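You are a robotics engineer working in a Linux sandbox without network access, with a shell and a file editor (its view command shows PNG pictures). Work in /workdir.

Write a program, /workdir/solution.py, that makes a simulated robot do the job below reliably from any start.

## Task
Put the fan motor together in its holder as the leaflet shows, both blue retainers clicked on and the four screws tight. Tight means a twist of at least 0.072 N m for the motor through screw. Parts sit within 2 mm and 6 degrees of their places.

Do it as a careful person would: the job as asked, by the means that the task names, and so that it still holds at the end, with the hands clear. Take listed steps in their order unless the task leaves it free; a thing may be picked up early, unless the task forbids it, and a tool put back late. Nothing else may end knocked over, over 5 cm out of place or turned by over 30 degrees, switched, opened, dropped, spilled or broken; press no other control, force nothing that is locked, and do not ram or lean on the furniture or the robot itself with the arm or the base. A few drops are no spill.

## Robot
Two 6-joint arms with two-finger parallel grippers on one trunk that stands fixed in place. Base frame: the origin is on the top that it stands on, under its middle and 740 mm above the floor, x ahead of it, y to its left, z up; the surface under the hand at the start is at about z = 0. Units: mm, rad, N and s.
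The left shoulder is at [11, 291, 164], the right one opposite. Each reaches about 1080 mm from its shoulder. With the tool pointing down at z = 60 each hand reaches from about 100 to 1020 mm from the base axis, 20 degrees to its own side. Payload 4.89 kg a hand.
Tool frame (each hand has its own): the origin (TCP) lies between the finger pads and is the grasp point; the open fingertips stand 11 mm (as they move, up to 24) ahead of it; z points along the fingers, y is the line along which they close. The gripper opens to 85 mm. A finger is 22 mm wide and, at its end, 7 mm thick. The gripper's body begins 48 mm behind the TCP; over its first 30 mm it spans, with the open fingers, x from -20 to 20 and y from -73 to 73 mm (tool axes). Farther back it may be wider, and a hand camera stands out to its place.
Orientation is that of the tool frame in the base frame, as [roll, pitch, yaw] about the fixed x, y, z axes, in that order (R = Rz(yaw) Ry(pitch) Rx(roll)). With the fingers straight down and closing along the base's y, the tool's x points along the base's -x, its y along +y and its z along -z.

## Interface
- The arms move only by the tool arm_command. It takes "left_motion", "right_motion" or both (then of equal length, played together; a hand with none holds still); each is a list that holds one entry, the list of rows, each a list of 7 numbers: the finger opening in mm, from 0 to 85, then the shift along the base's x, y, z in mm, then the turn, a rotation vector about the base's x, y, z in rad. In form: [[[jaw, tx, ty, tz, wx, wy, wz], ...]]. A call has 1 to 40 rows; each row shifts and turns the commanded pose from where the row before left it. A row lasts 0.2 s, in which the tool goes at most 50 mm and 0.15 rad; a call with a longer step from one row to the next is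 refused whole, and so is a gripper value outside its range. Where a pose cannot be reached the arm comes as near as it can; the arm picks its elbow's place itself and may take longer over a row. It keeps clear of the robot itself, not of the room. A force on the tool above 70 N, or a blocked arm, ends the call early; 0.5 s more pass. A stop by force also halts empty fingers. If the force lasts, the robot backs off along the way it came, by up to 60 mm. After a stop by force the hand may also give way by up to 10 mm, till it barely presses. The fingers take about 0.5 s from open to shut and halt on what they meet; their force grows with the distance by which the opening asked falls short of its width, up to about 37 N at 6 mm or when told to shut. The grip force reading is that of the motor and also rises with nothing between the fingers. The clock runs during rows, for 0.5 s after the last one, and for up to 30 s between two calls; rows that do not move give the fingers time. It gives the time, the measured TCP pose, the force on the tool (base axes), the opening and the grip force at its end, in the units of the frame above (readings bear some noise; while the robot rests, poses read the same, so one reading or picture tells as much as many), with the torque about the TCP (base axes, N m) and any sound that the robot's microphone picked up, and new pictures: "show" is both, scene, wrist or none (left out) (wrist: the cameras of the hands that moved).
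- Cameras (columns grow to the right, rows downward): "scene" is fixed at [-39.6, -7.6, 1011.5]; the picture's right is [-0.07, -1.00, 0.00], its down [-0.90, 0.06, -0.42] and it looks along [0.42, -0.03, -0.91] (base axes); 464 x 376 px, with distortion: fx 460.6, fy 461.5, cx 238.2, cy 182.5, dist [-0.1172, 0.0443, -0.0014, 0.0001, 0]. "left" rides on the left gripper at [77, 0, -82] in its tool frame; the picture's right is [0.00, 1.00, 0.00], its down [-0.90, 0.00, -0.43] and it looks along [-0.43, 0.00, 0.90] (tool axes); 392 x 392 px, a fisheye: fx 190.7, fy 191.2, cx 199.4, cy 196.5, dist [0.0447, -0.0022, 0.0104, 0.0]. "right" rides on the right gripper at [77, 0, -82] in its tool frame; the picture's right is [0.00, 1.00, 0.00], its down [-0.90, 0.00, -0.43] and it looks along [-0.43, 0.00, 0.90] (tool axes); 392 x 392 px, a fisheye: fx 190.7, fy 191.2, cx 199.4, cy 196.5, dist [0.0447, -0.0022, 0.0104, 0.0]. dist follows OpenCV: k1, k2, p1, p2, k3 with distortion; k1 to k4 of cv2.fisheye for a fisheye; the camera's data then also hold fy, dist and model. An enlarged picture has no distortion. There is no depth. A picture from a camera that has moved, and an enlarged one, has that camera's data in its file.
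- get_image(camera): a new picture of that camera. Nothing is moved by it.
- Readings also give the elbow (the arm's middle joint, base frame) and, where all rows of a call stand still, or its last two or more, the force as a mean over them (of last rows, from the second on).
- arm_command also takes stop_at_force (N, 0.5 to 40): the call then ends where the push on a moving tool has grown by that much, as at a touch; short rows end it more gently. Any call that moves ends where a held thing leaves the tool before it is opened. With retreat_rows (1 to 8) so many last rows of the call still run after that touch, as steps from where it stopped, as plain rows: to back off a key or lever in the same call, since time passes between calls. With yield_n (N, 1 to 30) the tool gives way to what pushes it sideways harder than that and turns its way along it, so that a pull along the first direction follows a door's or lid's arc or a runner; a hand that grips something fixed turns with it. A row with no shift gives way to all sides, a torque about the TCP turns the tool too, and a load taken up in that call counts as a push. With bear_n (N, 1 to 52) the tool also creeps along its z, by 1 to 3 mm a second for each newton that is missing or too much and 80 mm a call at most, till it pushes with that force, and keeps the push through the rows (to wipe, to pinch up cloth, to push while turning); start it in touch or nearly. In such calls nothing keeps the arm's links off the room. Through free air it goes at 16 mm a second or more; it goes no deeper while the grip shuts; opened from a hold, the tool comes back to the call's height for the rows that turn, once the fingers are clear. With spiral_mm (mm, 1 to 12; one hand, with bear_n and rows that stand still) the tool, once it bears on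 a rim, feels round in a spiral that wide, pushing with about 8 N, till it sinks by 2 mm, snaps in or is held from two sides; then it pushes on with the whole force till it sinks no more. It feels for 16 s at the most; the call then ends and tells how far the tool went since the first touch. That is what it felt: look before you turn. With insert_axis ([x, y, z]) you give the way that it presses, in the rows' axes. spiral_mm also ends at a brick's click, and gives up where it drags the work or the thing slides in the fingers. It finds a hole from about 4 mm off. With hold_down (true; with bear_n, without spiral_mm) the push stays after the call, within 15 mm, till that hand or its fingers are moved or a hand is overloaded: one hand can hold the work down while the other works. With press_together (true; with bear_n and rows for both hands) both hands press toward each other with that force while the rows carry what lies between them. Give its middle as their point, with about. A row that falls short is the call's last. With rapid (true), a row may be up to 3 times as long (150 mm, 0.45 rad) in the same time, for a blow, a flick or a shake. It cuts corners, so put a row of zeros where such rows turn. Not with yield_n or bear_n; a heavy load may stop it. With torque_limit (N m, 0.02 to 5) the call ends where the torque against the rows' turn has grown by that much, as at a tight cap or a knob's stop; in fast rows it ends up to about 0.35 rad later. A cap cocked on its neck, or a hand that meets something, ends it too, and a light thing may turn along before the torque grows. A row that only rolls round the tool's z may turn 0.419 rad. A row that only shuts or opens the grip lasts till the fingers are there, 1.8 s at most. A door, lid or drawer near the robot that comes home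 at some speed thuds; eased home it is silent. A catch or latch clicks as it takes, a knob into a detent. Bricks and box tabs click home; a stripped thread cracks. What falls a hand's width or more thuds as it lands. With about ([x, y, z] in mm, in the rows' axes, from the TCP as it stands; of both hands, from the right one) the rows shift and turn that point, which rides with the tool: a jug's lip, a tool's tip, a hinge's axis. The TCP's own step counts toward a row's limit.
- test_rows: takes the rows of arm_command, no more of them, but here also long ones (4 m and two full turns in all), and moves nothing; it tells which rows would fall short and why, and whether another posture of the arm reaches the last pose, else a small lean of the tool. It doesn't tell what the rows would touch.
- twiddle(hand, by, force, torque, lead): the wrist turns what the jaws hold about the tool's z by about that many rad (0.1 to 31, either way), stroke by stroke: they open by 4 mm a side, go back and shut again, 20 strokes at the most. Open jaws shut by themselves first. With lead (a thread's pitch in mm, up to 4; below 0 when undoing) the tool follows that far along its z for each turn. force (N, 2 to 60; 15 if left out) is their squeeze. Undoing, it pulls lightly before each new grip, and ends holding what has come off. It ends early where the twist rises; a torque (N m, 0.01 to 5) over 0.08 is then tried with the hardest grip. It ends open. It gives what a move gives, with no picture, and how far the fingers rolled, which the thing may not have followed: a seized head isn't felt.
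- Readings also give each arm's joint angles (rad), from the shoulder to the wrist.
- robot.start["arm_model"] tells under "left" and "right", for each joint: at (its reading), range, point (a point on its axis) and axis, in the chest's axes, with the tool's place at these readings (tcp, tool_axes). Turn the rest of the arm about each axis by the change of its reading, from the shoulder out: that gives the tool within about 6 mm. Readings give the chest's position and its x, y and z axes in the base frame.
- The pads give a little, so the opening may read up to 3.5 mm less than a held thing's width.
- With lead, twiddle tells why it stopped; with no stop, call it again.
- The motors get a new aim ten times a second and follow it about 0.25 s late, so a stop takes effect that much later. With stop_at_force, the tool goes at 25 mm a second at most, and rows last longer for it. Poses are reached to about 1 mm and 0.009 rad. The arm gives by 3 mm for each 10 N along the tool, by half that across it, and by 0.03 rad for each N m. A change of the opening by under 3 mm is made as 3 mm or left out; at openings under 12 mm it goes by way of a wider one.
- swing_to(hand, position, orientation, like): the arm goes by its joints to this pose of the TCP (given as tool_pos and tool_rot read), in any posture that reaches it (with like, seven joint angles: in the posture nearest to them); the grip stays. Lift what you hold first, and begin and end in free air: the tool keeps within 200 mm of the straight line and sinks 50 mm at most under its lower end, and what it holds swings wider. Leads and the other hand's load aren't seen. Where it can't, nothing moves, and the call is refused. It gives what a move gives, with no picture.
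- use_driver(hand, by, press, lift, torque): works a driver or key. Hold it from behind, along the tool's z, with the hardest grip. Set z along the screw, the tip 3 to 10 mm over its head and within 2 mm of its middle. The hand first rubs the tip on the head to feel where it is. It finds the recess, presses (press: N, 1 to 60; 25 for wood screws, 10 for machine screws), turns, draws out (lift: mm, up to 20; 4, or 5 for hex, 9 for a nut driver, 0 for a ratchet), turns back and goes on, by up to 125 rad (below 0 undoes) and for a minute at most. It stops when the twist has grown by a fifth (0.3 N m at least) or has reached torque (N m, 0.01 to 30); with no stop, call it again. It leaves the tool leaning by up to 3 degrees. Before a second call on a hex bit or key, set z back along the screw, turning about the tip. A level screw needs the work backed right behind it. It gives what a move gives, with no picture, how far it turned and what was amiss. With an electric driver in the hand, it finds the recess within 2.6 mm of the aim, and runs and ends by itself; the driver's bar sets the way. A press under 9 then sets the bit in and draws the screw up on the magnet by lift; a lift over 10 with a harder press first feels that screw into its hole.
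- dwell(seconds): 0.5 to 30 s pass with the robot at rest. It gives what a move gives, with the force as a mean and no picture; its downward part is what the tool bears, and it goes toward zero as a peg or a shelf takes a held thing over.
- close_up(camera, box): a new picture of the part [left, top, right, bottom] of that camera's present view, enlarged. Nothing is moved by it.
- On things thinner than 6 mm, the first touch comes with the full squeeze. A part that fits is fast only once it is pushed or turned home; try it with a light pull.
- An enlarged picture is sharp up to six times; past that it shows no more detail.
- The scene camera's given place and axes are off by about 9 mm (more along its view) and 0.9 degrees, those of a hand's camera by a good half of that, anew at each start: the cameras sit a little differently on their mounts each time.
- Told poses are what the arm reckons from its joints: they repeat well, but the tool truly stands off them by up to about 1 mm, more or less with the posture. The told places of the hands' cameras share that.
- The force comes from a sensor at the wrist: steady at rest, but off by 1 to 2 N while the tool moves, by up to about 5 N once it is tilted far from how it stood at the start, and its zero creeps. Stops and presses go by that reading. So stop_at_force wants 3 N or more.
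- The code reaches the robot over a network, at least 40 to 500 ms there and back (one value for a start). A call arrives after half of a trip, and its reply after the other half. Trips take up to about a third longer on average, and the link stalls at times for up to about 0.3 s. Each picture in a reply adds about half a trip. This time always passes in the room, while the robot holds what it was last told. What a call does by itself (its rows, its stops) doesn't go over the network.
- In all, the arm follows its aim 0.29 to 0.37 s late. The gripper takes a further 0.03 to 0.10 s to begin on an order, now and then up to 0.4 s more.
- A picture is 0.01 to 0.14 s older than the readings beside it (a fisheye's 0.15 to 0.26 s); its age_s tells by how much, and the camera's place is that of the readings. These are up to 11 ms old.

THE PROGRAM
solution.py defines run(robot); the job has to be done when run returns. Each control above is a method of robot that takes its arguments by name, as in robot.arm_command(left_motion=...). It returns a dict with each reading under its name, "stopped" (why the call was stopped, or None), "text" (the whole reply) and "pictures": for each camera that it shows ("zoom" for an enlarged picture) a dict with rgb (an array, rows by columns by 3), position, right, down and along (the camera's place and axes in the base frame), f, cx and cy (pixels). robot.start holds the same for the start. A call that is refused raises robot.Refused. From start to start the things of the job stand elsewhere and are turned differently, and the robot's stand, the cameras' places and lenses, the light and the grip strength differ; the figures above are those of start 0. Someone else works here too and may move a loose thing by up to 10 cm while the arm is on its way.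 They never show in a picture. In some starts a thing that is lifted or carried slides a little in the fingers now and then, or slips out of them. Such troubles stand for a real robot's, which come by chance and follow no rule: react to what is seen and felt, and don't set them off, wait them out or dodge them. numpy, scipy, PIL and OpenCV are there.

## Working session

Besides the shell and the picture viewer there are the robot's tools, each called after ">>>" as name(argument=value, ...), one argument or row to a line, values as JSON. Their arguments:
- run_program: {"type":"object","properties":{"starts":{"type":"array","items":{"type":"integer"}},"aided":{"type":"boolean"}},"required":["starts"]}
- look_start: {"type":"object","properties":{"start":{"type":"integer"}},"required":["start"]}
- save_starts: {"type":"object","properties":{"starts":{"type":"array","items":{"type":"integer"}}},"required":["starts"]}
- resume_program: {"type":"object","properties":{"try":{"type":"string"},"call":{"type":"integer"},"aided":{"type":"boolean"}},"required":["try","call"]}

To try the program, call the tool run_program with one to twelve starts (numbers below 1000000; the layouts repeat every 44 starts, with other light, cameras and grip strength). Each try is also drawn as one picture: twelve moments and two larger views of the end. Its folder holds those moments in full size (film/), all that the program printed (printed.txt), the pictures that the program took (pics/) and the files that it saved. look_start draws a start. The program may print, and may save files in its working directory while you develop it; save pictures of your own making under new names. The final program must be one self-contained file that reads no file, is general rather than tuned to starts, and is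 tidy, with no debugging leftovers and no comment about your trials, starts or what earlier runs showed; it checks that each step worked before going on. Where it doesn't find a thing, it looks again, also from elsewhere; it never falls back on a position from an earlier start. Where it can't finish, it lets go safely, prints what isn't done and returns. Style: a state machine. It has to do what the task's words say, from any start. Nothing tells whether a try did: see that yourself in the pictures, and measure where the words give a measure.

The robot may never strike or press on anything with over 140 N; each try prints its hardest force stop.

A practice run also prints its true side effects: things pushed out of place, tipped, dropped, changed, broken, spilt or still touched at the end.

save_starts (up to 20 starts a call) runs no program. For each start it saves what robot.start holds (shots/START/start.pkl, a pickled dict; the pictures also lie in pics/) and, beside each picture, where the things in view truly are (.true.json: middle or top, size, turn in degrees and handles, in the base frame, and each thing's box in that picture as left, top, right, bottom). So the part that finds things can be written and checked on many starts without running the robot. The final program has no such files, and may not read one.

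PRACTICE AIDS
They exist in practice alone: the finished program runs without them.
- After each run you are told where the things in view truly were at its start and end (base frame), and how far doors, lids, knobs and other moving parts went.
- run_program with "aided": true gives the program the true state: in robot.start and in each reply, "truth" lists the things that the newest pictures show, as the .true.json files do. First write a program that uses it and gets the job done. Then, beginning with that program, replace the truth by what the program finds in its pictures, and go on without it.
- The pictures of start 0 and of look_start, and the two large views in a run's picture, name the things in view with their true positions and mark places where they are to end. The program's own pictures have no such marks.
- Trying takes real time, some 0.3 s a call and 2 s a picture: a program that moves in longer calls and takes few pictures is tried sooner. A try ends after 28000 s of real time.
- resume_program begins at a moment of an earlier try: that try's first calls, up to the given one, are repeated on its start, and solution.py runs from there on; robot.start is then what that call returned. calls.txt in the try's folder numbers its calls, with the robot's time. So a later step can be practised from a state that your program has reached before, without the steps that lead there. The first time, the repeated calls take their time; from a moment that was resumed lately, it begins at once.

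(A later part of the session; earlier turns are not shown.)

View /workdir/t.png

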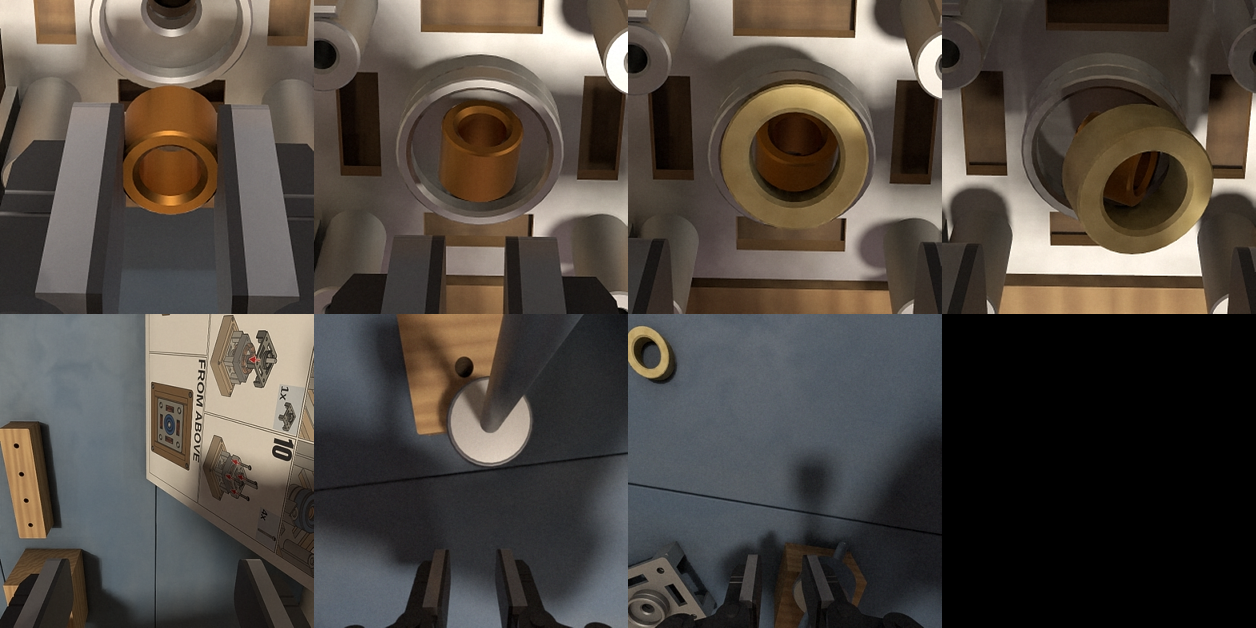

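```bash
cd /workdir; for s in 0 1 2 3 4 5 6 7 8 9 10 11; do echo -n "$s: "; awk '$1<75' runs/023_start$s/log.txt | grep "found\|leaflet" | sed "s/.*leaflet \[\]/NOLEAF/; s/.*leaflet foot \[\([^]]*\)\].*sc \([0-9.]*\).*/leaf(\1)\2/; s/.* found \(...\)[^[]*\( stand\)\? foot.*tilt \([0-9]*\).* sc \(.*\)/\1:\4/" | tr -s ' ' | tr '\n' ' '; echo; done; grep "found bush\|examined bush\|grasp.*INDIRECT" runs/023_start11/log.txt | cut -c1-140
```

```text
0: hol:0.52 leaf(530.95 -40.69 0. )0.67 dri:0.48 scr:0.97 rot:0.75 bat:0.88 sta:0.91 fro:0.78 rea:0.69 rot:0.39 ret:0.63 ret:0.62 fel:0.87 fel:0.85 was:0.91 was:0.88 bus:0.87 bus:0.81 sle:0.61 
1: hol:0.71 leaf(485.78 -25.05 0. )0.86 dri:0.55 scr:0.96 rot:0.97 bat:0.92 sta:0.65 fro:0.75 rea:0.69 rot:0.51 ret:0.62 ret:0.57 fel:0.81 fel:0.76 was:0.82 was:0.82 bus:0.78 bus:0.77 sle:0.62 
2: hol:0.76 leaf(536.41 21.25 0. )0.83 dri:0.49 scr:0.97 rot:0.98 bat:0.93 sta:0.66 fro:0.77 rea:0.73 rot:0.65 ret:0.68 ret:0.63 fel:0.88 fel:0.86 was:0.92 was:0.85 bus:0.90 bus:0.88 sle:0.84 
3: hol:0.59 leaf(482.75 -77.35 0. )0.86 dri:0.54 scr:0.97 rot:0.97 bat:0.89 sta:0.73 fro:0.84 rea:0.72 rot:0.52 ret:0.68 ret:0.61 fel:0.82 fel:0.80 was:0.90 was:0.85 bus:0.88 bus:0.73 sle:0.80 
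4: hol:0.81 leaf(538.66 40.07 0. )0.85 dri:0.56 scr:0.97 rot:0.98 bat:0.91 sta:0.60 fro:0.71 rea:0.76 rot:0.52 ret:0.67 ret:0.61 fel:0.89 fel:0.88 was:0.89 was:0.79 bus:0.90 bus:0.88 sle:0.76 
5: hol:0.81 leaf(537.36 72.45 0. )0.89 dri:0.56 scr:0.96 rot:0.98 bat:0.93 sta:0.55 fro:0.81 rea:0.73 rot:0.69 ret:0.76 ret:0.70 fel:0.90 fel:0.83 was:0.86 was:0.84 bus:0.90 bus:0.87 sle:0.73 
6: hol:0.66 leaf(488.11 -73.63 0. )0.89 dri:0.72 scr:0.89 rot:0.98 bat:0.94 sta:0.79 fro:0.79 rea:0.72 rot:0.66 ret:0.68 ret:0.68 fel:0.86 fel:0.83 was:0.89 was:0.85 bus:0.92 bus:0.87 sle:0.74 
7: hol:0.66 leaf(499.11 67.14 0. )0.82 dri:0.47 scr:0.97 rot:0.97 bat:0.87 sta:0.88 fro:0.71 rea:0.78 rot:0.58 ret:0.72 ret:0.67 fel:0.88 fel:0.87 was:0.91 was:0.84 bus:0.83 bus:0.78 sle:0.67 
8: hol:0.64 leaf(537.37 -28.29 0. )0.84 dri:0.51 scr:0.96 rot:0.97 bat:0.89 sta:0.80 fro:0.74 rea:0.75 rot:0.49 ret:0.61 ret:0.57 fel:0.90 fel:0.83 was:0.89 bus:0.89 bus:0.86 sle:0.50 
9: hol:0.59 leaf(532.59 -23.68 0. )0.92 dri:0.48 scr:0.96 rot:0.98 bat:0.91 sta:0.81 fro:0.84 rea:0.67 rot:0.61 ret:0.62 ret:0.61 fel:0.84 fel:0.79 was:0.87 was:0.87 bus:0.89 bus:0.84 sle:0.70 
10: hol:0.78 leaf(538.61 -74.42 0. )0.85 dri:0.60 scr:0.89 rot:0.98 bat:0.94 sta:0.88 fro:0.87 rea:0.70 rot:0.57 ret:0.74 ret:0.69 fel:0.87 fel:0.83 was:0.90 was:0.84 bus:0.88 bus:0.82 sle:0.79 
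11: hol:0.79 leaf(507.96 155.42 0. )0.91 dri:0.58 scr:0.97 rot:0.97 bat:0.93 sta:0.69 fro:0.81 rea:0.73 rot:0.55 ret:0.76 ret:0.68 fel:0.89 fel:0.87 was:0.84 was:0.82 bus:0.75 sle:0.73 bus:0.53 
  51   76.2 found bush foot [ 169.36 -105.66    0.  ] mid [ 169.36 -105.66    6.  ] yaw 0.0 tilt 0.0 sc 0.75
  51   76.2 found bush foot [ 410.92 -344.34    6.98] mid [ 410.92 -350.34    7.  ] yaw -89.9 tilt 89.8 sc 0.53
 101  203.3 examined bush foot [ 170.02 -105.73    0.  ] mid [ 170.02 -105.73    6.  ] yaw 0.0 tilt 0.0 sc 0.75 | TRUE [170.0, -106.0, 6.0] 
 237  420.2 grasp left [446.97 413.74  37.53] [74.93 15.  ] held [ 8.58  0.   36.55] INDIRECT
 264  454.3 grasp left [384.14 474.57  38.19] [71.14 30.  ] held [17.13  0.   34.2 ] INDIRECT
 267  457.4 grasp left [384.23 475.11  38.19] [71.27 30.  ] held [17.13  0.   34.2 ] INDIRECT
```

```bash
cd /workdir && wc -l src/*.py dev/tail.py && cat src/a_geometry.py src/b_vision.py
```

```text
  167 src/a_geometry.py
  182 src/b_vision.py
  198 src/c_things.py
  256 src/d_hands.py
  397 src/e_bench.py
  223 src/f_job.py
   85 dev/tail.py
 1508 total
import heapq
import itertools
from dataclasses import dataclass, replace
from enum import Enum

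import cv2
import numpy as np
from numpy.lib.stride_tricks import sliding_window_view
from scipy.spatial.distance import cdist
from scipy.spatial.transform import Rotation

PI = np.pi
UP = np.array([0.0, 0.0, 1.0])


class Trouble(Exception):
    """A step did not go as planned; the state machine decides what follows."""


# ---------------------------------------------------------------- geometry
# A pose is a 4 x 4 matrix; lengths are in mm, angles in rad.

def norm(v):
    return float(np.linalg.norm(v))


def unit(v):
    return v / (np.linalg.norm(v, axis=-1, keepdims=True) + 1e-12)


def wrap(angle, period=2 * PI):
    return (angle + period / 2) % period - period / 2


def at(xy, z):
    return np.array([xy[0], xy[1], z], float)


def turn(vector):
    return cv2.Rodrigues(np.array(vector, float))[0]


def posed(position, yaw=0.0, tilt=0.0):
    """The pose at position whose z is tilted towards the azimuth yaw."""
    pose = np.eye(4)
    pose[:3, :3], pose[:3, 3] = turn([0, 0, yaw]) @ turn([0, tilt, 0]), position
    return pose


def tool_pose(position, yaw, lean=0.0):
    """Fingers down, turned by yaw, then leant about their closing line (> 0: camera low)."""
    return posed(position, yaw, PI - lean)


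def yaw_and_lean(tool):
    yaw = np.arctan2(-tool[0, 1], tool[1, 1])
    return yaw, np.arctan2(tool[0, 2] * np.cos(yaw) + tool[1, 2] * np.sin(yaw), -tool[2, 2])


def shifted(pose, shift):
    pose = pose.copy()
    pose[:3, 3] += shift
    return pose


def apply(pose, points):
    return np.asarray(points, float) @ pose[:3, :3].T + pose[:3, 3]


def inverse(pose):
    return np.linalg.inv(pose)


def nudged(pose, change, frame):
    """The pose shifted by change[:3] and turned by change[3:6], along and about frame's axes."""
    move = posed(change[:3])
    move[:3, :3] = turn(change[3:6])
    return frame @ move @ inverse(frame) @ pose


def yaw_of(pose):
    return np.arctan2(pose[1, 0], pose[0, 0])


def tilt_of(pose):
    return np.arccos(np.clip(pose[2, 2], -1, 1))


def grid(*ranges):
    return np.array(list(itertools.product(*ranges)), float)


# An outline is an array of edge points, one row each: x, y, z and the edge's direction.

def circle(radius, z, centre=(0.0, 0.0), n=None):
    n = n or 4 * int(2.5 + radius / 2)
    a = 2 * PI * (np.arange(n) + 0.5) / n
    return np.stack([centre[0] + radius * np.cos(a), centre[1] + radius * np.sin(a),
                     np.full(n, z), -np.sin(a), np.cos(a), np.zeros(n)], 1)


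def line(a, b, n=None):
    a, b = np.array(a, float), np.array(b, float)
    n = n or int(2 + norm(b - a) / 6)
    t = (np.arange(n)[:, None] + 0.5) / n
    return np.hstack([a + (b - a) * t, np.tile(unit(b - a), (n, 1))])


def rectangle(half_x, half_y, z, centre=(0.0, 0.0)):
    corners = [(centre[0] + i * half_x, centre[1] + k * half_y, z)
               for i, k in ((1, 1), (-1, 1), (-1, -1), (1, -1), (1, 1))]
    return np.vstack([line(a, b) for a, b in zip(corners, corners[1:])])


def placed(outline, pose):
    return np.hstack([apply(pose, outline[:, :3]), outline[:, 3:] @ pose[:3, :3].T])


def fourfold(*pieces):
    return np.vstack([placed(np.vstack(pieces), posed(0.0, k * PI / 2)) for k in range(4)])


class Shape:
    """What a camera sees of a thing: fixed edges, and those of a solid of revolution about z,
    whose profile is a list of (radius, height) corners."""

    def __init__(self, *edges, profile=(), hidden=(), skin=None):
        self.profile = np.array(profile, float).reshape(-1, 2)
        rims = [circle(*corner) for corner in profile if corner[0] > 0 and corner not in hidden]
        self.edges = np.vstack([*edges, *rims])
        self.middle = self.edges[:, :3].mean(0)
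        self.section = np.zeros((2300, 330), np.uint8)
        if profile:
            cv2.fillPoly(self.section, [np.int32(self.profile * 10 + 10.5)], 1)
            self.section = cv2.erode(self.section, np.ones((3, 3)))
        sides = zip(self.profile, np.roll(self.profile, 1, 0))
        self.skin = skin if skin is not None else np.vstack(
            [circle(*(a + b) / 2) for a, b in sides if norm(a - b) > 1 and a[0] + b[0] > 0])

    def showing(self, points, eye):
        steps = np.geomspace(0.4, 70, 24)[:, None]
        sight = points[:, None, :3] + unit(eye - points[:, None, :3]) * steps
        row = np.clip(sight[..., 2] * 10 + 10.5, 0, 2299).astype(int)
        column = np.clip(np.hypot(sight[..., 0], sight[..., 1]) * 10 + 10.5, 0, 329).astype(int)
        return points[~self.section[row, column].any(1)]

    def outline(self, pose, eye):
        """The edges that show from eye with the thing at pose, in the thing's own frame."""
        eye = apply(inverse(pose), eye)
        pieces, distance = [self.edges], norm(eye[:2])
        for (r, low), (r2, high) in zip(self.profile, self.profile[1:]):
            if r == r2 and high > low + 2 and distance > r + 5:
                for a in np.arctan2(eye[1], eye[0]) + np.arccos(r / distance) * np.array([1, -1]):
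                    ends = [(r * np.cos(a), r * np.sin(a), z) for z in (low, high)]
                    pieces.append(line(*ends, n=int(2 + (high - low) / 3)))
        return self.showing(np.vstack(pieces), eye)


def ring(inner, outer, height, inner_bevel, outer_bevel):
    i, o = inner_bevel, outer_bevel
    return Shape(profile=[(inner, i), (inner + i, 0), (outer - o, 0), (outer, o), (outer, height - o),
                          (outer - o, height), (inner + i, height), (inner, height - i)])


def block(half_x, half_y, height, *details):
    skin = rectangle(0.7 * half_x, 0.7 * half_y, height)
    return Shape(rectangle(half_x, half_y, height), *details, skin=skin)


# ---------------------------------------------------------------- pictures

def fingertip(opening):
    """How far the fingertips stand ahead of the TCP."""
    return np.sqrt(57.5 ** 2 - (opening / 2 - 5.5) ** 2) - 33.0


def camera_pose(data):
    u, _, vt = np.linalg.svd(np.array([data["right"], data["down"], data["along"]], float).T)
    pose = posed(data["position"])
    pose[:3, :3] = u @ vt
    return pose


class Picture:
    """An enlarged picture of a hand's camera, with the hand's pose and opening at the time."""

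    def __init__(self, data, hand):
        self.rgb = np.asarray(data["rgb"], np.float32)
        self.smooth = cv2.GaussianBlur(self.rgb, (0, 0), 0.7)
        self.f, self.centre = data["f"], np.array([data["cx"], data["cy"]])
        self.told, self.hand = camera_pose(data), hand
        self.told_tool, self.opening = hand.told, hand.opening
        self.correct()

    def correct(self):
        """Takes over the hand's present calibration."""
        self.tool = shifted(self.told_tool, self.hand.shift)
        self.camera = shifted(self.told, self.hand.shift - self.hand.bias) @ self.hand.mount
        self.eye = self.camera[:3, 3]

    def project(self, points):
        v = (np.asarray(points, float) - self.eye) @ self.camera[:3, :3]
        return self.centre + self.f * v[..., :2] / np.maximum(v[..., 2:], 1.0)

    def pixel_size(self, point):
        return norm(point - self.eye) / self.f

    def inside(self, pixels):
        return ((pixels > 1) & (pixels < np.array(self.rgb.shape[1::-1]) - 2)).all(-1)

    def shows(self, points):
        """Which points are in the picture and not behind the hand's own fingers."""
        tool = inverse(self.tool)
        p, eye = apply(tool, points)[:, None], apply(tool, self.eye)
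        share = (p[..., :1] - np.array([[-11], [0], [11]])) / (p[..., :1] - eye[0] + 1e-6)
        sight = p + (eye - p) * np.clip(share, 0, 1)
        back = fingertip(self.opening) - sight[..., 2]
        aside = np.abs(sight[..., 1]) - self.opening / 2
        finger = (back > -1) & (aside > -0.3) & (aside < np.where(back > 17, 33, 9))
        behind = ((finger | (back > 68)) & (np.abs(sight[..., 0]) < 11.1)).any(1)
        return self.inside(self.project(points)) & ~behind

    def outline(self, shape, pose):
        outline = shape.outline(pose, self.eye)
        return outline[self.shows(apply(pose, outline[:, :3]))]

    def sample(self, pixels):
        q = np.asarray(pixels, np.float32)
        return cv2.remap(self.smooth, q[..., 0], q[..., 1], cv2.INTER_LINEAR,
                         borderMode=cv2.BORDER_REPLICATE)

    def edges(self, outline, reach):
        """For each outline point the edge found across it: its pixel, normal and weight."""
        uv = self.project(outline[:, :3])
        along = unit(self.project(outline[:, :3] + 0.1 * outline[:, 3:]) - uv)
        normal = along[:, ::-1] * [-1, 1]
        steps = np.arange(-reach - 1, reach + 1.01, 0.5)
        across = uv[:, None] + normal[:, None] * steps[None, :, None]
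        profile = sum(self.sample(across + along[:, None] * side) for side in (-1.5, 0, 1.5)) / 3
        slope = np.linalg.norm(profile[:, 2:] - profile[:, :-2], axis=2)
        peak = (slope[:, 1:-1] >= slope[:, 2:]) & (slope[:, 1:-1] > slope[:, :-2])
        score = slope[:, 1:-1] * peak * np.exp(-0.5 * (steps[2:-2] / (0.7 * reach)) ** 2)
        i, k = np.arange(len(uv)), score.argmax(1) + 1
        a, b, c = slope[i, k - 1], slope[i, k], slope[i, k + 1]
        shift = steps[k + 1] + 0.5 * np.clip(0.5 * (a - c) / np.minimum(a - 2 * b + c, -1e-6), -1, 1)
        contrast = b / (profile[i, k + 1].mean(1) + 20)
        weight = (score.max(1) > 0) * (contrast > 0.04) * np.minimum(contrast / 0.15, 1)
        return uv + normal * shift[:, None], normal, weight

    def edge_field(self, pixels, spacing):
        """The edges at a grid of pixels that lie spacing apart: complex numbers whose angle is
        twice that of the edge's normal, and whose length is near 1 on a clear edge."""
        blurred = cv2.GaussianBlur(self.rgb, (0, 0), max(0.4 * spacing, 0.5))
        image = cv2.remap(blurred, *np.float32(pixels).transpose(2, 0, 1), cv2.INTER_LINEAR)
        first, second = (cv2.Sobel(np.log(image + 25), cv2.CV_32F, *order, scale=1 / 8)
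                         for order in ((0, 1), (1, 0)))
        gradient = first + 1j * second
        valid = cv2.erode(np.uint8(self.inside(pixels)), np.ones((3, 3)))
        return valid * (gradient ** 2).sum(2) / ((np.abs(gradient) ** 2).sum(2) + 0.003)

    def tint(self, shape, pose):
        """The thing's colour against the table round it: redness, yellowness and brightness."""
        skin = apply(pose, shape.showing(shape.skin, apply(inverse(pose), self.eye))[:, :3])
        radius = np.linalg.norm(shape.edges[:, :2], axis=1).max()
        table = np.vstack([circle(radius + gap, 0, pose[:2, 3])[:, :3] for gap in (6, 14, 30)])
        colours = [np.log(self.sample(self.project(p[self.shows(p)])[None])[0] + 12)
                   if self.shows(p).any() else np.zeros((1, 3)) for p in (skin, table)]
        own, ground = (c @ np.array([[1, -1, 0], [0, 1, -1], [0, 1, 0]]).T for c in colours)
        ground = ground[ground[:, :2].sum(1) <= np.median(ground[:, :2].sum(1))]
        return np.median(own, 0) - np.median(ground, 0)


def adjust(pictures, shape, pose_of, spread, reaches, near=0.8):
    """Finds the parameters (0 give or take spread) that lay the shape on the pictures' edges.

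    Returns them, and the share of the outline that then lies near an edge (pixels)."""
    spread = np.array(spread, float)
    free, x, share = np.flatnonzero(spread), np.zeros(len(spread)), 0.0
    for reach in reaches:
        pose = pose_of(x)
        outlines = [(picture, picture.outline(shape, pose)) for picture in pictures]
        seen = [(picture, outline[:, :3], *picture.edges(placed(outline, pose), reach))
                for picture, outline in outlines if len(outline) > 8]
        if not seen:
            return x, 0.0

        def misses(x):
            pose = pose_of(x)
            return np.concatenate([((picture.project(apply(pose, points)) - pixel) * normal).sum(1)
                                   for picture, points, pixel, normal, _ in seen])

        found, miss = np.concatenate([s[4] for s in seen]), misses(x)
        slopes = 100 * np.stack([misses(x + trial / 100) - miss for trial in np.diag(spread)[free]], 1)
        step = np.zeros(len(free))
        for _ in range(6):
            weight = 0.3 * found / (1 + ((miss + slopes @ step) / max(0.4, reach / 5)) ** 2)
            step = -np.linalg.solve((slopes.T * weight) @ slopes + np.eye(len(free)),
                                    (slopes.T * weight) @ miss + x[free] / spread[free])
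        x[free] += step * spread[free]
        share = float(np.mean(np.sqrt(found) * (np.abs(misses(x)) < near)))
    return x, share


def fit(pictures, shape, pose, spread, reach=1.5, frame=None):
    """The shape's pose, from a guess that is within reach (mm), and the share of its edges found.

    spread: how far the guess may be off along and about the axes of frame."""
    frame = posed(apply(pose, shape.middle)) if frame is None else frame
    size = pictures[0].pixel_size(apply(pose, shape.middle))
    reaches = [*np.geomspace(max(reach / size, 2), 2, 5), max(1.5, 0.25 / size)]
    x, share = adjust(pictures, shape, lambda x: nudged(pose, x, frame), spread, reaches,
                      max(0.8, 0.2 / size))
    return nudged(pose, x, frame), share


def search(picture, shape, poses, half, scale, count=1):
    """Slides each of the poses level by up to half; gives the best (score, pose) of count places."""
    n, eye, centre = int(half / scale), picture.eye, apply(poses[0], shape.middle)
    traces = []
    for pose in poses:
        outline = placed(shape.outline(pose, eye), pose)
        p, q = (eye + (v - eye) * (centre[2] - eye[2]) / (v[:, 2:] - eye[2])
                for v in (outline[:, :3], outline[:, :3] + 0.1 * outline[:, 3:]))
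        weights = np.complex64(-(unit((q - p)[:, :2]) @ [1, -1j]) ** 2 / len(p))
        traces.append((np.rint((p - centre)[:, :2] / scale).astype(int), weights))
    margin = max(np.abs(cells).max() for cells, _ in traces)
    steps = np.arange(-margin - n, margin + n + 1) * scale
    level = centre + np.stack(np.meshgrid(steps, steps, [0.0], indexing="ij"), -1)[:, :, 0]
    field = picture.edge_field(picture.project(level), scale / picture.pixel_size(centre))
    windows = sliding_window_view(np.complex64(field), (2 * n + 1, 2 * n + 1))
    scores = np.array([np.tensordot(weights, windows[tuple((cells + margin).T)], 1).real
                       for cells, weights in traces])
    best = scores.max(0)
    peaks = np.argwhere(best == cv2.dilate(best, np.ones((9, 9))))
    return [(float(best[i, k]), shifted(poses[scores[:, i, k].argmax()], at([i - n, k - n], 0) * scale))
            for i, k in peaks[np.argsort(-best[tuple(peaks.T)])[:count]]]


def rate(picture, shape, pose, moves, scale):
    """How well the outline lies on the picture's edges after each of many small moves of the pose."""
    spacing = max(scale / picture.pixel_size(apply(pose, shape.middle)), 1)
    columns, rows = (np.arange(0, size, spacing) for size in picture.rgb.shape[1::-1])
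    field = picture.edge_field(np.stack(np.meshgrid(columns, rows), -1), spacing)
    outline = placed(picture.outline(shape, pose), pose)
    p, q = (picture.project(v @ moves[:, :3, :3].transpose(0, 2, 1) + moves[:, None, :3, 3])
            for v in (outline[:, :3], outline[:, :3] + 0.1 * outline[:, 3:]))
    cells = np.clip(np.rint(p / spacing), 0, [len(columns) - 1, len(rows) - 1]).astype(int)
    match = -(unit(q - p) @ [-1j, 1]) ** 2 * field[cells[..., 1], cells[..., 0]]
    return match.real.sum(1) / max(len(outline), 20)
```

```bash
cd /workdir && cat src/c_things.py
```

```text
# ---------------------------------------------------------------- the things of the job
# A thing's frame has its origin in the middle of its foot and z along its axis.

@dataclass
class Grip:
    """How a part is taken: its width, the heights on its axis at which the pads may begin, how far
    they reach past that, the angles between the fingers and the axis in which it can be fitted,
    the opening asked, and the room left between the fingers while they come down."""
    width: float
    heights: tuple
    depth: float
    angles: tuple = (0.0,)
    squeeze: float = 0.0
    spare: float = 9.0


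@dataclass(eq=False)
class Kind:
    """A sort of thing. boxes: (half x, half y, bottom, top) of what it fills; period: its symmetry
    about z (0: round); tint: bounds on its redness, yellowness and brightness against the table;
    rests: the (tilt, height of its origin) in which it may lie, the usual ones first; head: what
    shows of it when it stands in a hole. A thing without a grip stays where it is."""
    name: str
    shape: Shape
    boxes: list
    period: float = 0.0
    tint: tuple = ((-9, -9, -9), (9, 9, 9))
    grip: Grip = None
    rests: tuple = ((0.0, 0.0),)
    usual: int = 1
    head: Shape = None

    @property
    def height(self):
        return max(box[3] for box in self.boxes)

    @property
    def radius(self):
        return max(max(box[:2]) for box in self.boxes)

    @property
    def span(self):
        """How far it reaches from its middle."""
        return np.hypot(self.radius, self.radius if self.period else self.height / 2)


@dataclass(eq=False)
class Thing:
    kind: Kind
    pose: np.ndarray
    score: float = 1.0

    @property
    def middle(self):
        return apply(self.pose, [0, 0, self.kind.height / 2])

    @property
    def top(self):
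        rise, slant = self.pose[2, 2], np.sin(tilt_of(self.pose))
        return self.pose[2, 3] + max(max(low * rise, top * rise) + x * slant for x, _, low, top in self.kind.boxes)

    def distance(self, points):
        """How far the points are from the thing (below 0 inside)."""
        p, nearest = apply(inverse(self.pose), points), np.inf
        for half_x, half_y, bottom, top in self.kind.boxes:
            level = (np.abs(p[..., :2]) - (half_x, half_y) if self.kind.period
                     else np.linalg.norm(p[..., :2], axis=-1, keepdims=True) - half_x)
            out = np.concatenate([level, np.maximum(bottom - p[..., 2:], p[..., 2:] - top)], -1)
            nearest = np.minimum(nearest, np.linalg.norm(np.maximum(out, 0), axis=-1)
                                 + np.minimum(out.max(-1), 0))
        return nearest


def ring_kind(name, shape, tint, grip):
    radius, height = shape.profile.max(0)
    rests = [(tilt, radius * np.sin(tilt)) for tilt in np.radians([0, 90, 20, 40, 60])]
    return Kind(name, shape, [(radius, radius, 0, height)], 0.0, tint, grip, rests)


def shield(top, *edges):
    """An end shield: the edges of a quarter of it, and its bearing cup, whose rim is at top."""
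    cup = [(4.75, top - 15), (15, top - 15), (15, top - 0.45), (14.55, top), (13.2, top),
           (12.5, top - 0.8), (12.5, top - 5), (5.7, top - 5), (4.75, top - 5.9)]
    slot = rectangle(4, 11, top - 10.9, (23, 0))
    return Shape(fourfold(slot, *edges), profile=cup, hidden=[cup[k] for k in (0, 1, 3, 5, 6)])


HOLES = 24.5 * np.array([[1, 1], [-1, -1], [-1, 1], [1, -1]])
SCREW_PLACES = np.array([[0, y, 4] for y in (45, 15, -15, -45)], float)
WOOD = ((0.15, 0.25, -1.2), (1.1, 1.3, 9))
GREY = ((-0.2, -0.2, -9), (0.3, 0.3, 9))
SLANTS = tuple(np.radians([45, 60, 30]))

HOLDER = Kind("holder", block(55, 55, 30, circle(5.85, 30, n=32), fourfold(circle(3.6, 30.2, (49, 49)))),
              [(55, 55, 0, 31), (44, 44, 0, 35)], PI / 2, WOOD)
SCREW_BLOCK = Kind("screw block", block(15, 62, 32), [(15, 62, 0, 32)], PI, WOOD)
ROTOR_STAND = Kind("rotor stand", block(28, 28, 40, circle(4.3, 40)), [(28, 28, 0, 40)], PI / 2, WOOD)
DRIVER_STAND = Kind("driver stand", block(35, 53, 69.5, circle(5.4, 69.5)), [(35, 53, 0, 70)], PI, WOOD)
BATTEN = Kind("batten", block(45, 5.5, 9), [(45, 5.5, 0, 9)], PI, WOOD)
SHEET = [(-5, -210, 110), (-5, -210, 4), (-5, 210, 4), (-5, 210, 110)]
LEAFLET = Kind("leaflet", Shape(*map(line, SHEET, SHEET[1:]), skin=line((-5, -200, 8), (-5, 200, 8))),
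               [(5, 212, 0, 324)], 2 * PI, ((0.06, 0.06, -9), (9, 9, 9)), rests=[(np.radians(35), 0.0)])
PEDESTAL = Kind("robot's foot", None, [(80, 80, 0, 100)])

REAR_SHIELD = Kind(
    "rear end shield",
    shield(15, line([34, -16, 4.1], [34, 16, 4.1]), circle(5.9, 29.7, HOLES[0]), circle(2.35, 29.3, HOLES[0])),
    [(34, 34, 0, 34)], PI / 2, GREY, Grip(29, (15,), 8.5))
FRONT_SHIELD = Kind(
    "front end shield", shield(35, line([34, -28, 24.1], [34, 28, 24.1]), circle(2.75, 24.1, HOLES[0])),
    [(34, 34, 0, 24.5), (15, 15, 0, 35)], PI / 2, GREY, Grip(29, (35,), 8.5))
WINDING = [(19.5, 31), (28, 31), (28, 37), (25.5, 41), (22, 41), (19.5, 37)]
STATOR = Kind(
    "stator", Shape(fourfold(line([31, -26, 30.6], [31, 26, 30.6]), circle(2.8, 30.6, HOLES[0])),
                    profile=WINDING, hidden=WINDING, skin=circle(24, 41.5)),
    [(31, 31, 0, 31), (28, 28, 0, 42)], PI / 2, ((0.4, 0.2, -9), (9, 9, 9)), Grip(62, (31,), 14, spare=12))
SHAFT = [(0, 0), (2.7, 0), (4, 1.4), (4, 51.6), (15.8, 51.6), (17, 53.1), (17, 71.7), (15.8, 73.2),
         (4, 73.2), (4, 154.6), (2.7, 156), (0, 156)]
ROTOR = Kind(
    "rotor", Shape(profile=SHAFT, hidden=[SHAFT[k] for k in (1, 3, 8, 10)]),
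    [(4, 4, 0, 156), (17, 17, 51.5, 73.5)], 0.0, GREY, Grip(8, (114, 128, 144), 12, SLANTS, spare=16),
    [(PI / 2, 17), (np.radians(98.5), 27.2), (np.radians(77), 4),
     *((tilt, 4 * np.sin(tilt)) for tilt in np.radians([7, 20, 35, 50, 65]))], usual=2,
    head=Shape(profile=[(0, 135), (4, 135), *SHAFT[-3:]], hidden=[(4, 135)]))
SCREW_HEAD = [(4.5, 47.7), (4.5, 50.4), (3.3, 52), (0, 52)]
SCREW = Kind(
    "screw", Shape(profile=[(0, 0), (1.5, 0), (2.1, 0.6), (2.1, 47.7), *SCREW_HEAD]),
    [(2.1, 2.1, 0, 52), (4.5, 4.5, 47.7, 52)], 0.0, GREY, Grip(8.8, (52,), 8, (0.0, *SLANTS)),
    [(np.radians(87.2), 2.1)], head=Shape(profile=[(0, 47.7), *SCREW_HEAD]))
PATCH = [(-21.1, y, z) for y, z in ((13.2, 124.8), (13.2, 189.5), (-13.2, 189.5), (-13.2, 124.8))]
LABEL = np.vstack([line(a, b, 16) for a, b in zip(PATCH, PATCH[1:] + PATCH[:1])])
CROSS = fourfold(line([1.1, 1.1, 220], [5, 1.1, 220], 5), line([1.1, -1.1, 220], [5, -1.1, 220], 5))
BODY = [(3.1, 86), (12, 92), (21, 118), (20.9, 220), (0, 220)]
DRIVER = Kind(
    "driver", Shape(LABEL, profile=[(0, 0), (0.5, 0), (2.5, 5), (2.5, 19), (3.1, 19), *BODY],
                    hidden=[(2.5, 19), (3.1, 19), *BODY]),
    [(3.2, 3.2, 0, 86), (22, 22, 86, 220)], 2 * PI, grip=Grip(42, (220,), 42, spare=18),
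    head=Shape(LABEL, CROSS, skin=CROSS))
CAP = [(13, 0), (15, 0), (15, 9.05), (14.55, 9.5), (10.5, 9.5), (10.5, 10.6), (10.1, 11), (8.9, 11),
       (8.5, 10.4), (8.5, 9.5), (5.5, 9.5), (4.75, 8.7), (4.75, 8), (5.3, 7.5), (13, 7.5)]
RETAINER = ring_kind("retainer", Shape(profile=CAP, hidden=[CAP[k] for k in (3, 4, 6, 7, 9, 10)]),
                     ((-9, -9, -9), (0.06, -0.03, 9)), Grip(29.7, (9.5,), 6.5))
BUSH = ring_kind("bush", ring(4.25, 7, 12, 0.9, 0.45), ((0.15, 0.3, -1.5), (0.9, 9, 0.3)), Grip(14, (12,), 5.7))
FELT = ring_kind("felt ring", ring(7.4, 12, 10, 0.8, 0.45), ((0.05, 0.25, -0.5), (0.4, 9, 9)),
                 Grip(24, (10,), 3.8, squeeze=23))
WASHER = ring_kind("washer", ring(4.3, 8, 4, 0.8, 0.4), ((0.35, -0.2, -9), (9, 0.3, 9)),
                   Grip(16, (4,), 3.5, squeeze=13, spare=7))
SLEEVE = ring_kind("sleeve", ring(4.3, 7, 10, 0.8, 0.4), ((-0.2, -0.2, -9), (0.25, 0.22, -0.15)),
                   Grip(13.8, (10,), 5))

FIXTURES = [DRIVER_STAND, SCREW_BLOCK, ROTOR_STAND, BATTEN]
LOOSE = [STATOR, FRONT_SHIELD, REAR_SHIELD, ROTOR, RETAINER, FELT, WASHER, BUSH, SLEEVE, SCREW]


def resting_poses(kind, rests, scale):
    """The ways the kind may lie, each with its middle over the origin."""
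    poses = []
    for tilt, z in rests:
        sweep = kind.span * (1 if kind.period else np.sin(tilt)) if kind.grip else 0
        period = kind.period if tilt == 0 else 2 * PI
        for yaw in np.arange(0, period, min(3.2 * scale / sweep, 0.5)) if sweep else [0.0]:
            pose = posed([0, 0, z], yaw, tilt)
            poses.append(shifted(pose, -at(Thing(kind, pose).middle, 0)))
    return poses


def looseness(kind, pose):
    """How far a thing that lies about like pose may be off it: along x, y, z, then about them."""
    if not kind.grip:
        return 3, 3, 0, 0, 0, 0.01
    if tilt_of(pose) < 0.01:
        return 3, 3, 0, 0, 0, 0.1 * bool(kind.period)
    return 3, 3, 0.3, 0.02, 0.02, 0.1


def spot(picture, kind, centre, half, rests, count=1):
    """The likeliest things of the kind whose middle is within half of centre."""
    scale = max(min(kind.span / 24, 1.8), min(picture.pixel_size(at(centre, 0)), 0.8))
    poses = [shifted(pose, at(centre, 0)) for pose in resting_poses(kind, rests, scale)]
    things = []
    for score, pose in search(picture, kind.shape, poses, half + scale, scale, count):
        if score > 0.25:
            pose, share = fit([picture], kind.shape, pose, looseness(kind, pose), 2 * scale)
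            tint = picture.tint(kind.shape, pose)
            if ((tint > kind.tint[0]) & (tint < kind.tint[1])).all():
                things.append(Thing(kind, pose, (score + share) / 2))
    return things


def measure(pictures, kind, pose, half, spread):
    """The thing that stands within half of pose, turned about the same way."""
    shape = kind.head if kind.head and tilt_of(pose) < 0.05 else kind.shape
    scale = max(min(kind.radius / 20, 1.0), pictures[0].pixel_size(apply(pose, shape.middle)))
    score, pose = search(pictures[0], shape, [pose], half, scale)[0]
    pose, share = fit(pictures, shape, pose, spread, 3 * scale)
    return Thing(kind, pose, (score + share) / 2)
```

```bash
cd /workdir && cat src/d_hands.py
```

```text
# ---------------------------------------------------------------- hands
# Balls are rows of x, y, z and radius.

def finger_balls(opening):
    across = opening / 2 + np.array([1, 6.5])
    return grid(np.linspace(-10, 10, 6), [*across, *-across], fingertip(opening) - np.array([1, 5, 11, 17]), [1])


def gripper_balls(opening):
    """Balls that fill the gripper and its camera, in the tool's frame."""
    half = opening / 2
    links = grid([-5, 5], half + np.array([7, 17, 25]), fingertip(opening) - np.array([26, 36, 46]), [8])
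    side = np.vstack([links, grid([0], [20, max(half + 15, 45)], [-45, -65], [24])])
    rest = [[0, 0, -95, 48], [0, 0, -140, 48], [0, 0, -190, 48], [50, 0, -92, 26], [77, 0, -82, 28]]
    return np.vstack([finger_balls(opening), side, side * [1, -1, 1, 1], rest])


def filling_balls(kind):
    return np.vstack([grid(np.linspace(-x, x, 3 + int(x / 7)), np.linspace(-y, y, 3 + int(y / 7)),
                           np.linspace(low, top, 2 + int((top - low) / 20)), [0])
                      for x, y, low, top in kind.boxes])


def carried(balls, pose):
    return np.hstack([apply(pose, balls[:, :3]), balls[:, 3:]])


def lowest(balls):
    return (balls[:, 2] - balls[:, 3]).min()


def gap(balls, things):
    return min([(thing.distance(balls[:, :3]) - balls[:, 3]).min() for thing in things], default=np.inf)


def apart(balls, others):
    return (cdist(balls[:, :3], others[:, :3]) - balls[:, 3:] - others[:, 3]).min()


@dataclass(eq=False)
class Posture:
    heading: float
    roll: float
    links: np.ndarray


class Hand:
    """One arm with its gripper and camera. Poses are in the frame that both hands share."""

    def __init__(self, robot, side):
        self.robot, self.side, self.reply = robot, side, robot.start
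        self.outward = 1 if side == "left" else -1
        self.base = np.add(robot.start["chest position"], robot.start["arm_model"][side]["point"][0])
        self.mount, self.bias, self.shift = np.eye(4), np.zeros(3), np.zeros(3)
        self.lens = robot.start["pictures"][side]
        self.lens_pose = inverse(self.told) @ camera_pose(self.lens)
        self.jaw = 85.0
        self.load = None    # the thing in the fingers, with its pose in the tool's frame
        self.heard = ""

    @property
    def told(self):
        pose = posed(self.reply[f"{self.side}_tool_pos"])
        pose[:3, :3] = Rotation.from_euler("xyz", self.reply[f"{self.side}_tool_rot"]).as_matrix()
        return pose

    @property
    def pose(self):
        return shifted(self.told, self.shift)

    @property
    def opening(self):
        return float(self.reply[f"{self.side}_gripper_width"])

    @property
    def tips(self):
        """The height of the fingers' lowest point."""
        return lowest(carried(finger_balls(self.opening), self.pose))

    @property
    def foot(self):
        """Where the foot of the held thing is."""
        return (self.pose @ self.load.pose)[:3, 3]

    def posture(self, tool):
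        """How the arm stands with its tool at that pose; None out of reach."""
        wrist = tool[:3, 3] - 242 * tool[:3, 2]
        out = (wrist - self.base)[:2]
        if norm(out) < 190:
            return None
        heading = np.arctan2(out[1], out[0]) + self.outward * np.arcsin(134 / norm(out))
        ahead, left = turn([0, 0, heading]).T[:2]
        inward = -self.outward * left
        knuckle = wrist - 100 * unit(np.cross(tool[:3, 2], left))
        x, z = (knuckle - self.base) @ ahead, knuckle[2] - self.base[2]
        length = np.hypot(x, z)
        roll = np.arctan2(-left @ tool[:3, 0], left @ tool[:3, 1])
        if not 156 < length < 800 or abs(roll) > 3.02:
            return None
        rise = np.arctan2(z, x) + np.arccos((425 ** 2 + length ** 2 - 392 ** 2) / (2 * 425 * length))
        elbow = self.base + 425 * (np.cos(rise) * ahead + np.sin(rise) * UP)
        centres = np.vstack([np.linspace(self.base, elbow, 6) + 138 * inward,
                             np.linspace(elbow + 7 * inward, knuckle - 127 * inward, 6), knuckle, wrist])
        return Posture(heading, roll, np.hstack([centres, np.full((len(centres), 1), 60)]))

    def sweep(self, poses, anyhow=False):
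        """Balls that fill the arm and its load at all of the poses; None if one is out of reach."""
        postures = [self.posture(pose) for pose in poses]
        if None in postures and not anyhow:
            return None
        balls = gripper_balls(max(self.opening, self.jaw))
        if self.load:
            balls = np.vstack([balls, carried(filling_balls(self.load.kind), self.load.pose)])
        return np.vstack([carried(balls, pose) for pose in poses] + [p.links for p in postures if p])

    def overhang(self, balls):
        """How far the balls stand out beyond the robot's side, where the room isn't known."""
        return max((np.abs(balls[:, 1]) + balls[:, 3]).max() - abs(self.base[1]) - 122, 0)

    def effort(self, tool):
        """What a pose costs: the way there, a stretched or cramped arm, a wrist near the end of its
        range, and above all an overhang."""
        posture, raised = self.posture(tool), self.posture(shifted(tool, 80 * UP))
        if not posture or not raised:
            return np.inf
        way = np.abs(self.coordinates(tool) - self.coordinates(self.pose)) @ [0.002, 0.002, 0, 0.7, 0.7]
        reach = norm((posture.links[-1, :3] - self.base)[:2])
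        return (way + max(reach - 450, 0) / 50 + max(260 - reach, 0) / 15
                + 15 * max(abs(posture.roll) - 2.5, 0) + 2 * self.overhang(raised.links))

    def coordinates(self, tool):
        """x, y, z, the yaw counted the way that keeps the wrist within its range, and the lean."""
        yaw, lean = yaw_and_lean(tool)
        out, posture = tool[:3, 3] - self.base, self.posture(tool)
        near = posture.heading + posture.roll if posture else np.arctan2(out[1], out[0])
        return np.array([*tool[:3, 3], near + wrap(yaw - near), lean])

    def path(self, corners, step, swing=0.13):
        """Tool poses through the corners, at most step (mm) and swing (rad) apart."""
        poses = corners[:1]
        for a, b in itertools.pairwise(map(self.coordinates, corners)):
            n = int(max(1, np.ceil(norm((b - a)[:3]) / step), np.ceil(np.abs(b - a)[3:].sum() / swing)))
            poses += [tool_pose(v[:3], *v[3:]) for v in np.linspace(a, b, n + 1)[1:]]
        return poses

    def rows(self, corners, step, swing=0.13):
        return [[float(v) for v in (self.jaw, *(b - a)[:3, 3],
                                    *Rotation.from_matrix(b[:3, :3] @ a[:3, :3].T).as_rotvec())]
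                for a, b in itertools.pairwise(self.path([self.pose, *corners], step, swing))]

    def steps(self, shift, step):
        n = int(np.ceil(norm(shift) / step)) or 1
        return [[float(v) for v in (self.jaw, *(shift / n), 0, 0, 0)] for _ in range(n)]

    def still(self, count):
        return self.steps(np.zeros(3), 1) * count

    def objection(self, corners):
        """Why the robot could not go through the corners; empty if it could."""
        text = self.robot.test_rows(**{f"{self.side}_motion": [self.rows(corners, 120, 0.5)[:40]]})["text"]
        return text if "fall short" in text else ""

    def note(self, reply):
        self.reply = reply
        self.heard += str(reply.get("heard") or "")
        return reply["stopped"] or ""

    def play(self, rows, **options):
        """Returns whether a touch ended the rows; any other stop is trouble."""
        for first in range(0, len(rows), 40):
            motion = {f"{self.side}_motion": [rows[first:first + 40]]}
            stopped = self.note(self.robot.arm_command(**motion, **options))
            if "as much as was asked" in stopped:
                return True
            if "left the tool" in stopped:
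                self.load = None
            if stopped:
                raise Trouble(f"the {self.side} hand was stopped: {stopped}")
        return False

    def move(self, *corners):
        """Goes through the corners, with a short halt at each so that none is cut."""
        self.play(self.rows([corner for corner in corners for _ in range(2)], 35))
        if norm((self.pose - corners[-1])[:3, 3]) > 8:
            raise Trouble(f"the {self.side} hand fell short of its aim")

    def slide(self, shift, step=15.0):
        self.play(self.steps(shift, step) + self.still(1))

    def feel(self, shift, force, step):
        """Moves by shift, or till it touches with force; returns whether it touched."""
        return self.play(self.steps(shift, step), stop_at_force=force)

    def settle(self, target, point=(0, 0, 0), tolerance=0.45):
        """Brings point (in the tool's frame) to target with small corrections."""
        for gain in (1, 1, 0.7, 0.5, 0.5):
            miss = target - apply(self.pose, point)
            if norm(miss[:2]) < tolerance and abs(miss[2]) < 1:
                return
            self.slide(gain * miss)

    def grip(self, opening):
        self.jaw = float(min(opening, 85))
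        self.play(self.still(2))

    def look(self, point, radius):
        """An enlarged picture of what lies within radius of point."""
        lens, v = self.lens, apply(inverse(self.pose @ self.lens_pose @ self.mount), point)
        off_axis = max(norm(v[:2]), 1e-6)
        angle = np.arctan2(off_axis, v[2])
        angle *= 1 + sum(k * angle ** (2 * i + 2) for i, k in enumerate(lens["dist"]))
        middle = np.array([lens["cx"], lens["cy"]]) + lens["f"] * angle * v[:2] / off_axis
        size = np.array(np.shape(lens["rgb"])[1::-1])
        half = np.clip(lens["f"] * np.arctan(radius / norm(v)), size[0] / 12, size[0] / 2.6)
        middle = np.clip(middle, half, size - half)
        box = [int(round(k)) for k in (*(middle - half), *(middle + half))]
        return Picture(self.robot.close_up(camera=self.side, box=box)["pictures"]["zoom"], self)

    def calibrate(self, pictures, holder):
        """Fits the camera's mount to pictures of the holder taken all round; returns its pose."""
        far = pictures[:3]
        self.bias = at(np.mean([(p.told - p.told_tool @ self.lens_pose)[:2, 3] for p in far], 0), 0)
        places = np.array([thing.pose[:3, 3] for picture in far
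                           for thing in spot(picture, HOLDER, holder[:3, 3], 30, HOLDER.rests)])
        if len(places) < 3:
            raise Trouble(f"the {self.side} camera does not see the holder")
        holder = posed(places.mean(0))
        offsets = [(holder[:3, 3] - place) @ p.camera[:3, :3] for place, p in zip(places, far)]
        mount = self.mount @ posed(np.mean(offsets, 0))

        def pose_of(x):
            self.mount = mount @ nudged(np.eye(4), x[:6], np.eye(4))
            for picture in pictures:
                picture.correct()
            return nudged(holder, [x[6], x[7], 0, 0, 0, x[8]], holder)

        spread = [6, 6, 8, 0.01, 0.01, 0.01, 10, 10, 0.01]
        x, share = adjust(pictures, HOLDER.shape, pose_of, spread, [14, 10, 6, 4, 2.5, 2, 2])
        if share < 0.5:
            self.mount = np.eye(4)
            raise Trouble(f"the {self.side} camera does not agree with the holder")
        return pose_of(x)

    def check_load(self):
        """Measures how the held thing sits in the fingers."""
        kind = self.load.kind
        held = Thing(kind, self.pose @ self.load.pose)
        picture = self.look(held.middle, kind.span + 8)
        pads = self.pose @ posed([0, 0, fingertip(self.opening) - kind.grip.depth / 2])
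        spread = 1.5, 0.5, 0.2, 0.01, 0.02 * (kind.height > 45), 0.03 * bool(kind.period)
        pose, share = fit([picture], kind.shape, held.pose, spread, 2.0, pads)
        self.load = Thing(kind, inverse(self.pose) @ pose, share)
        if share < 0.25:
            raise Trouble(f"the {kind.name} is not where the fingers took it")
```

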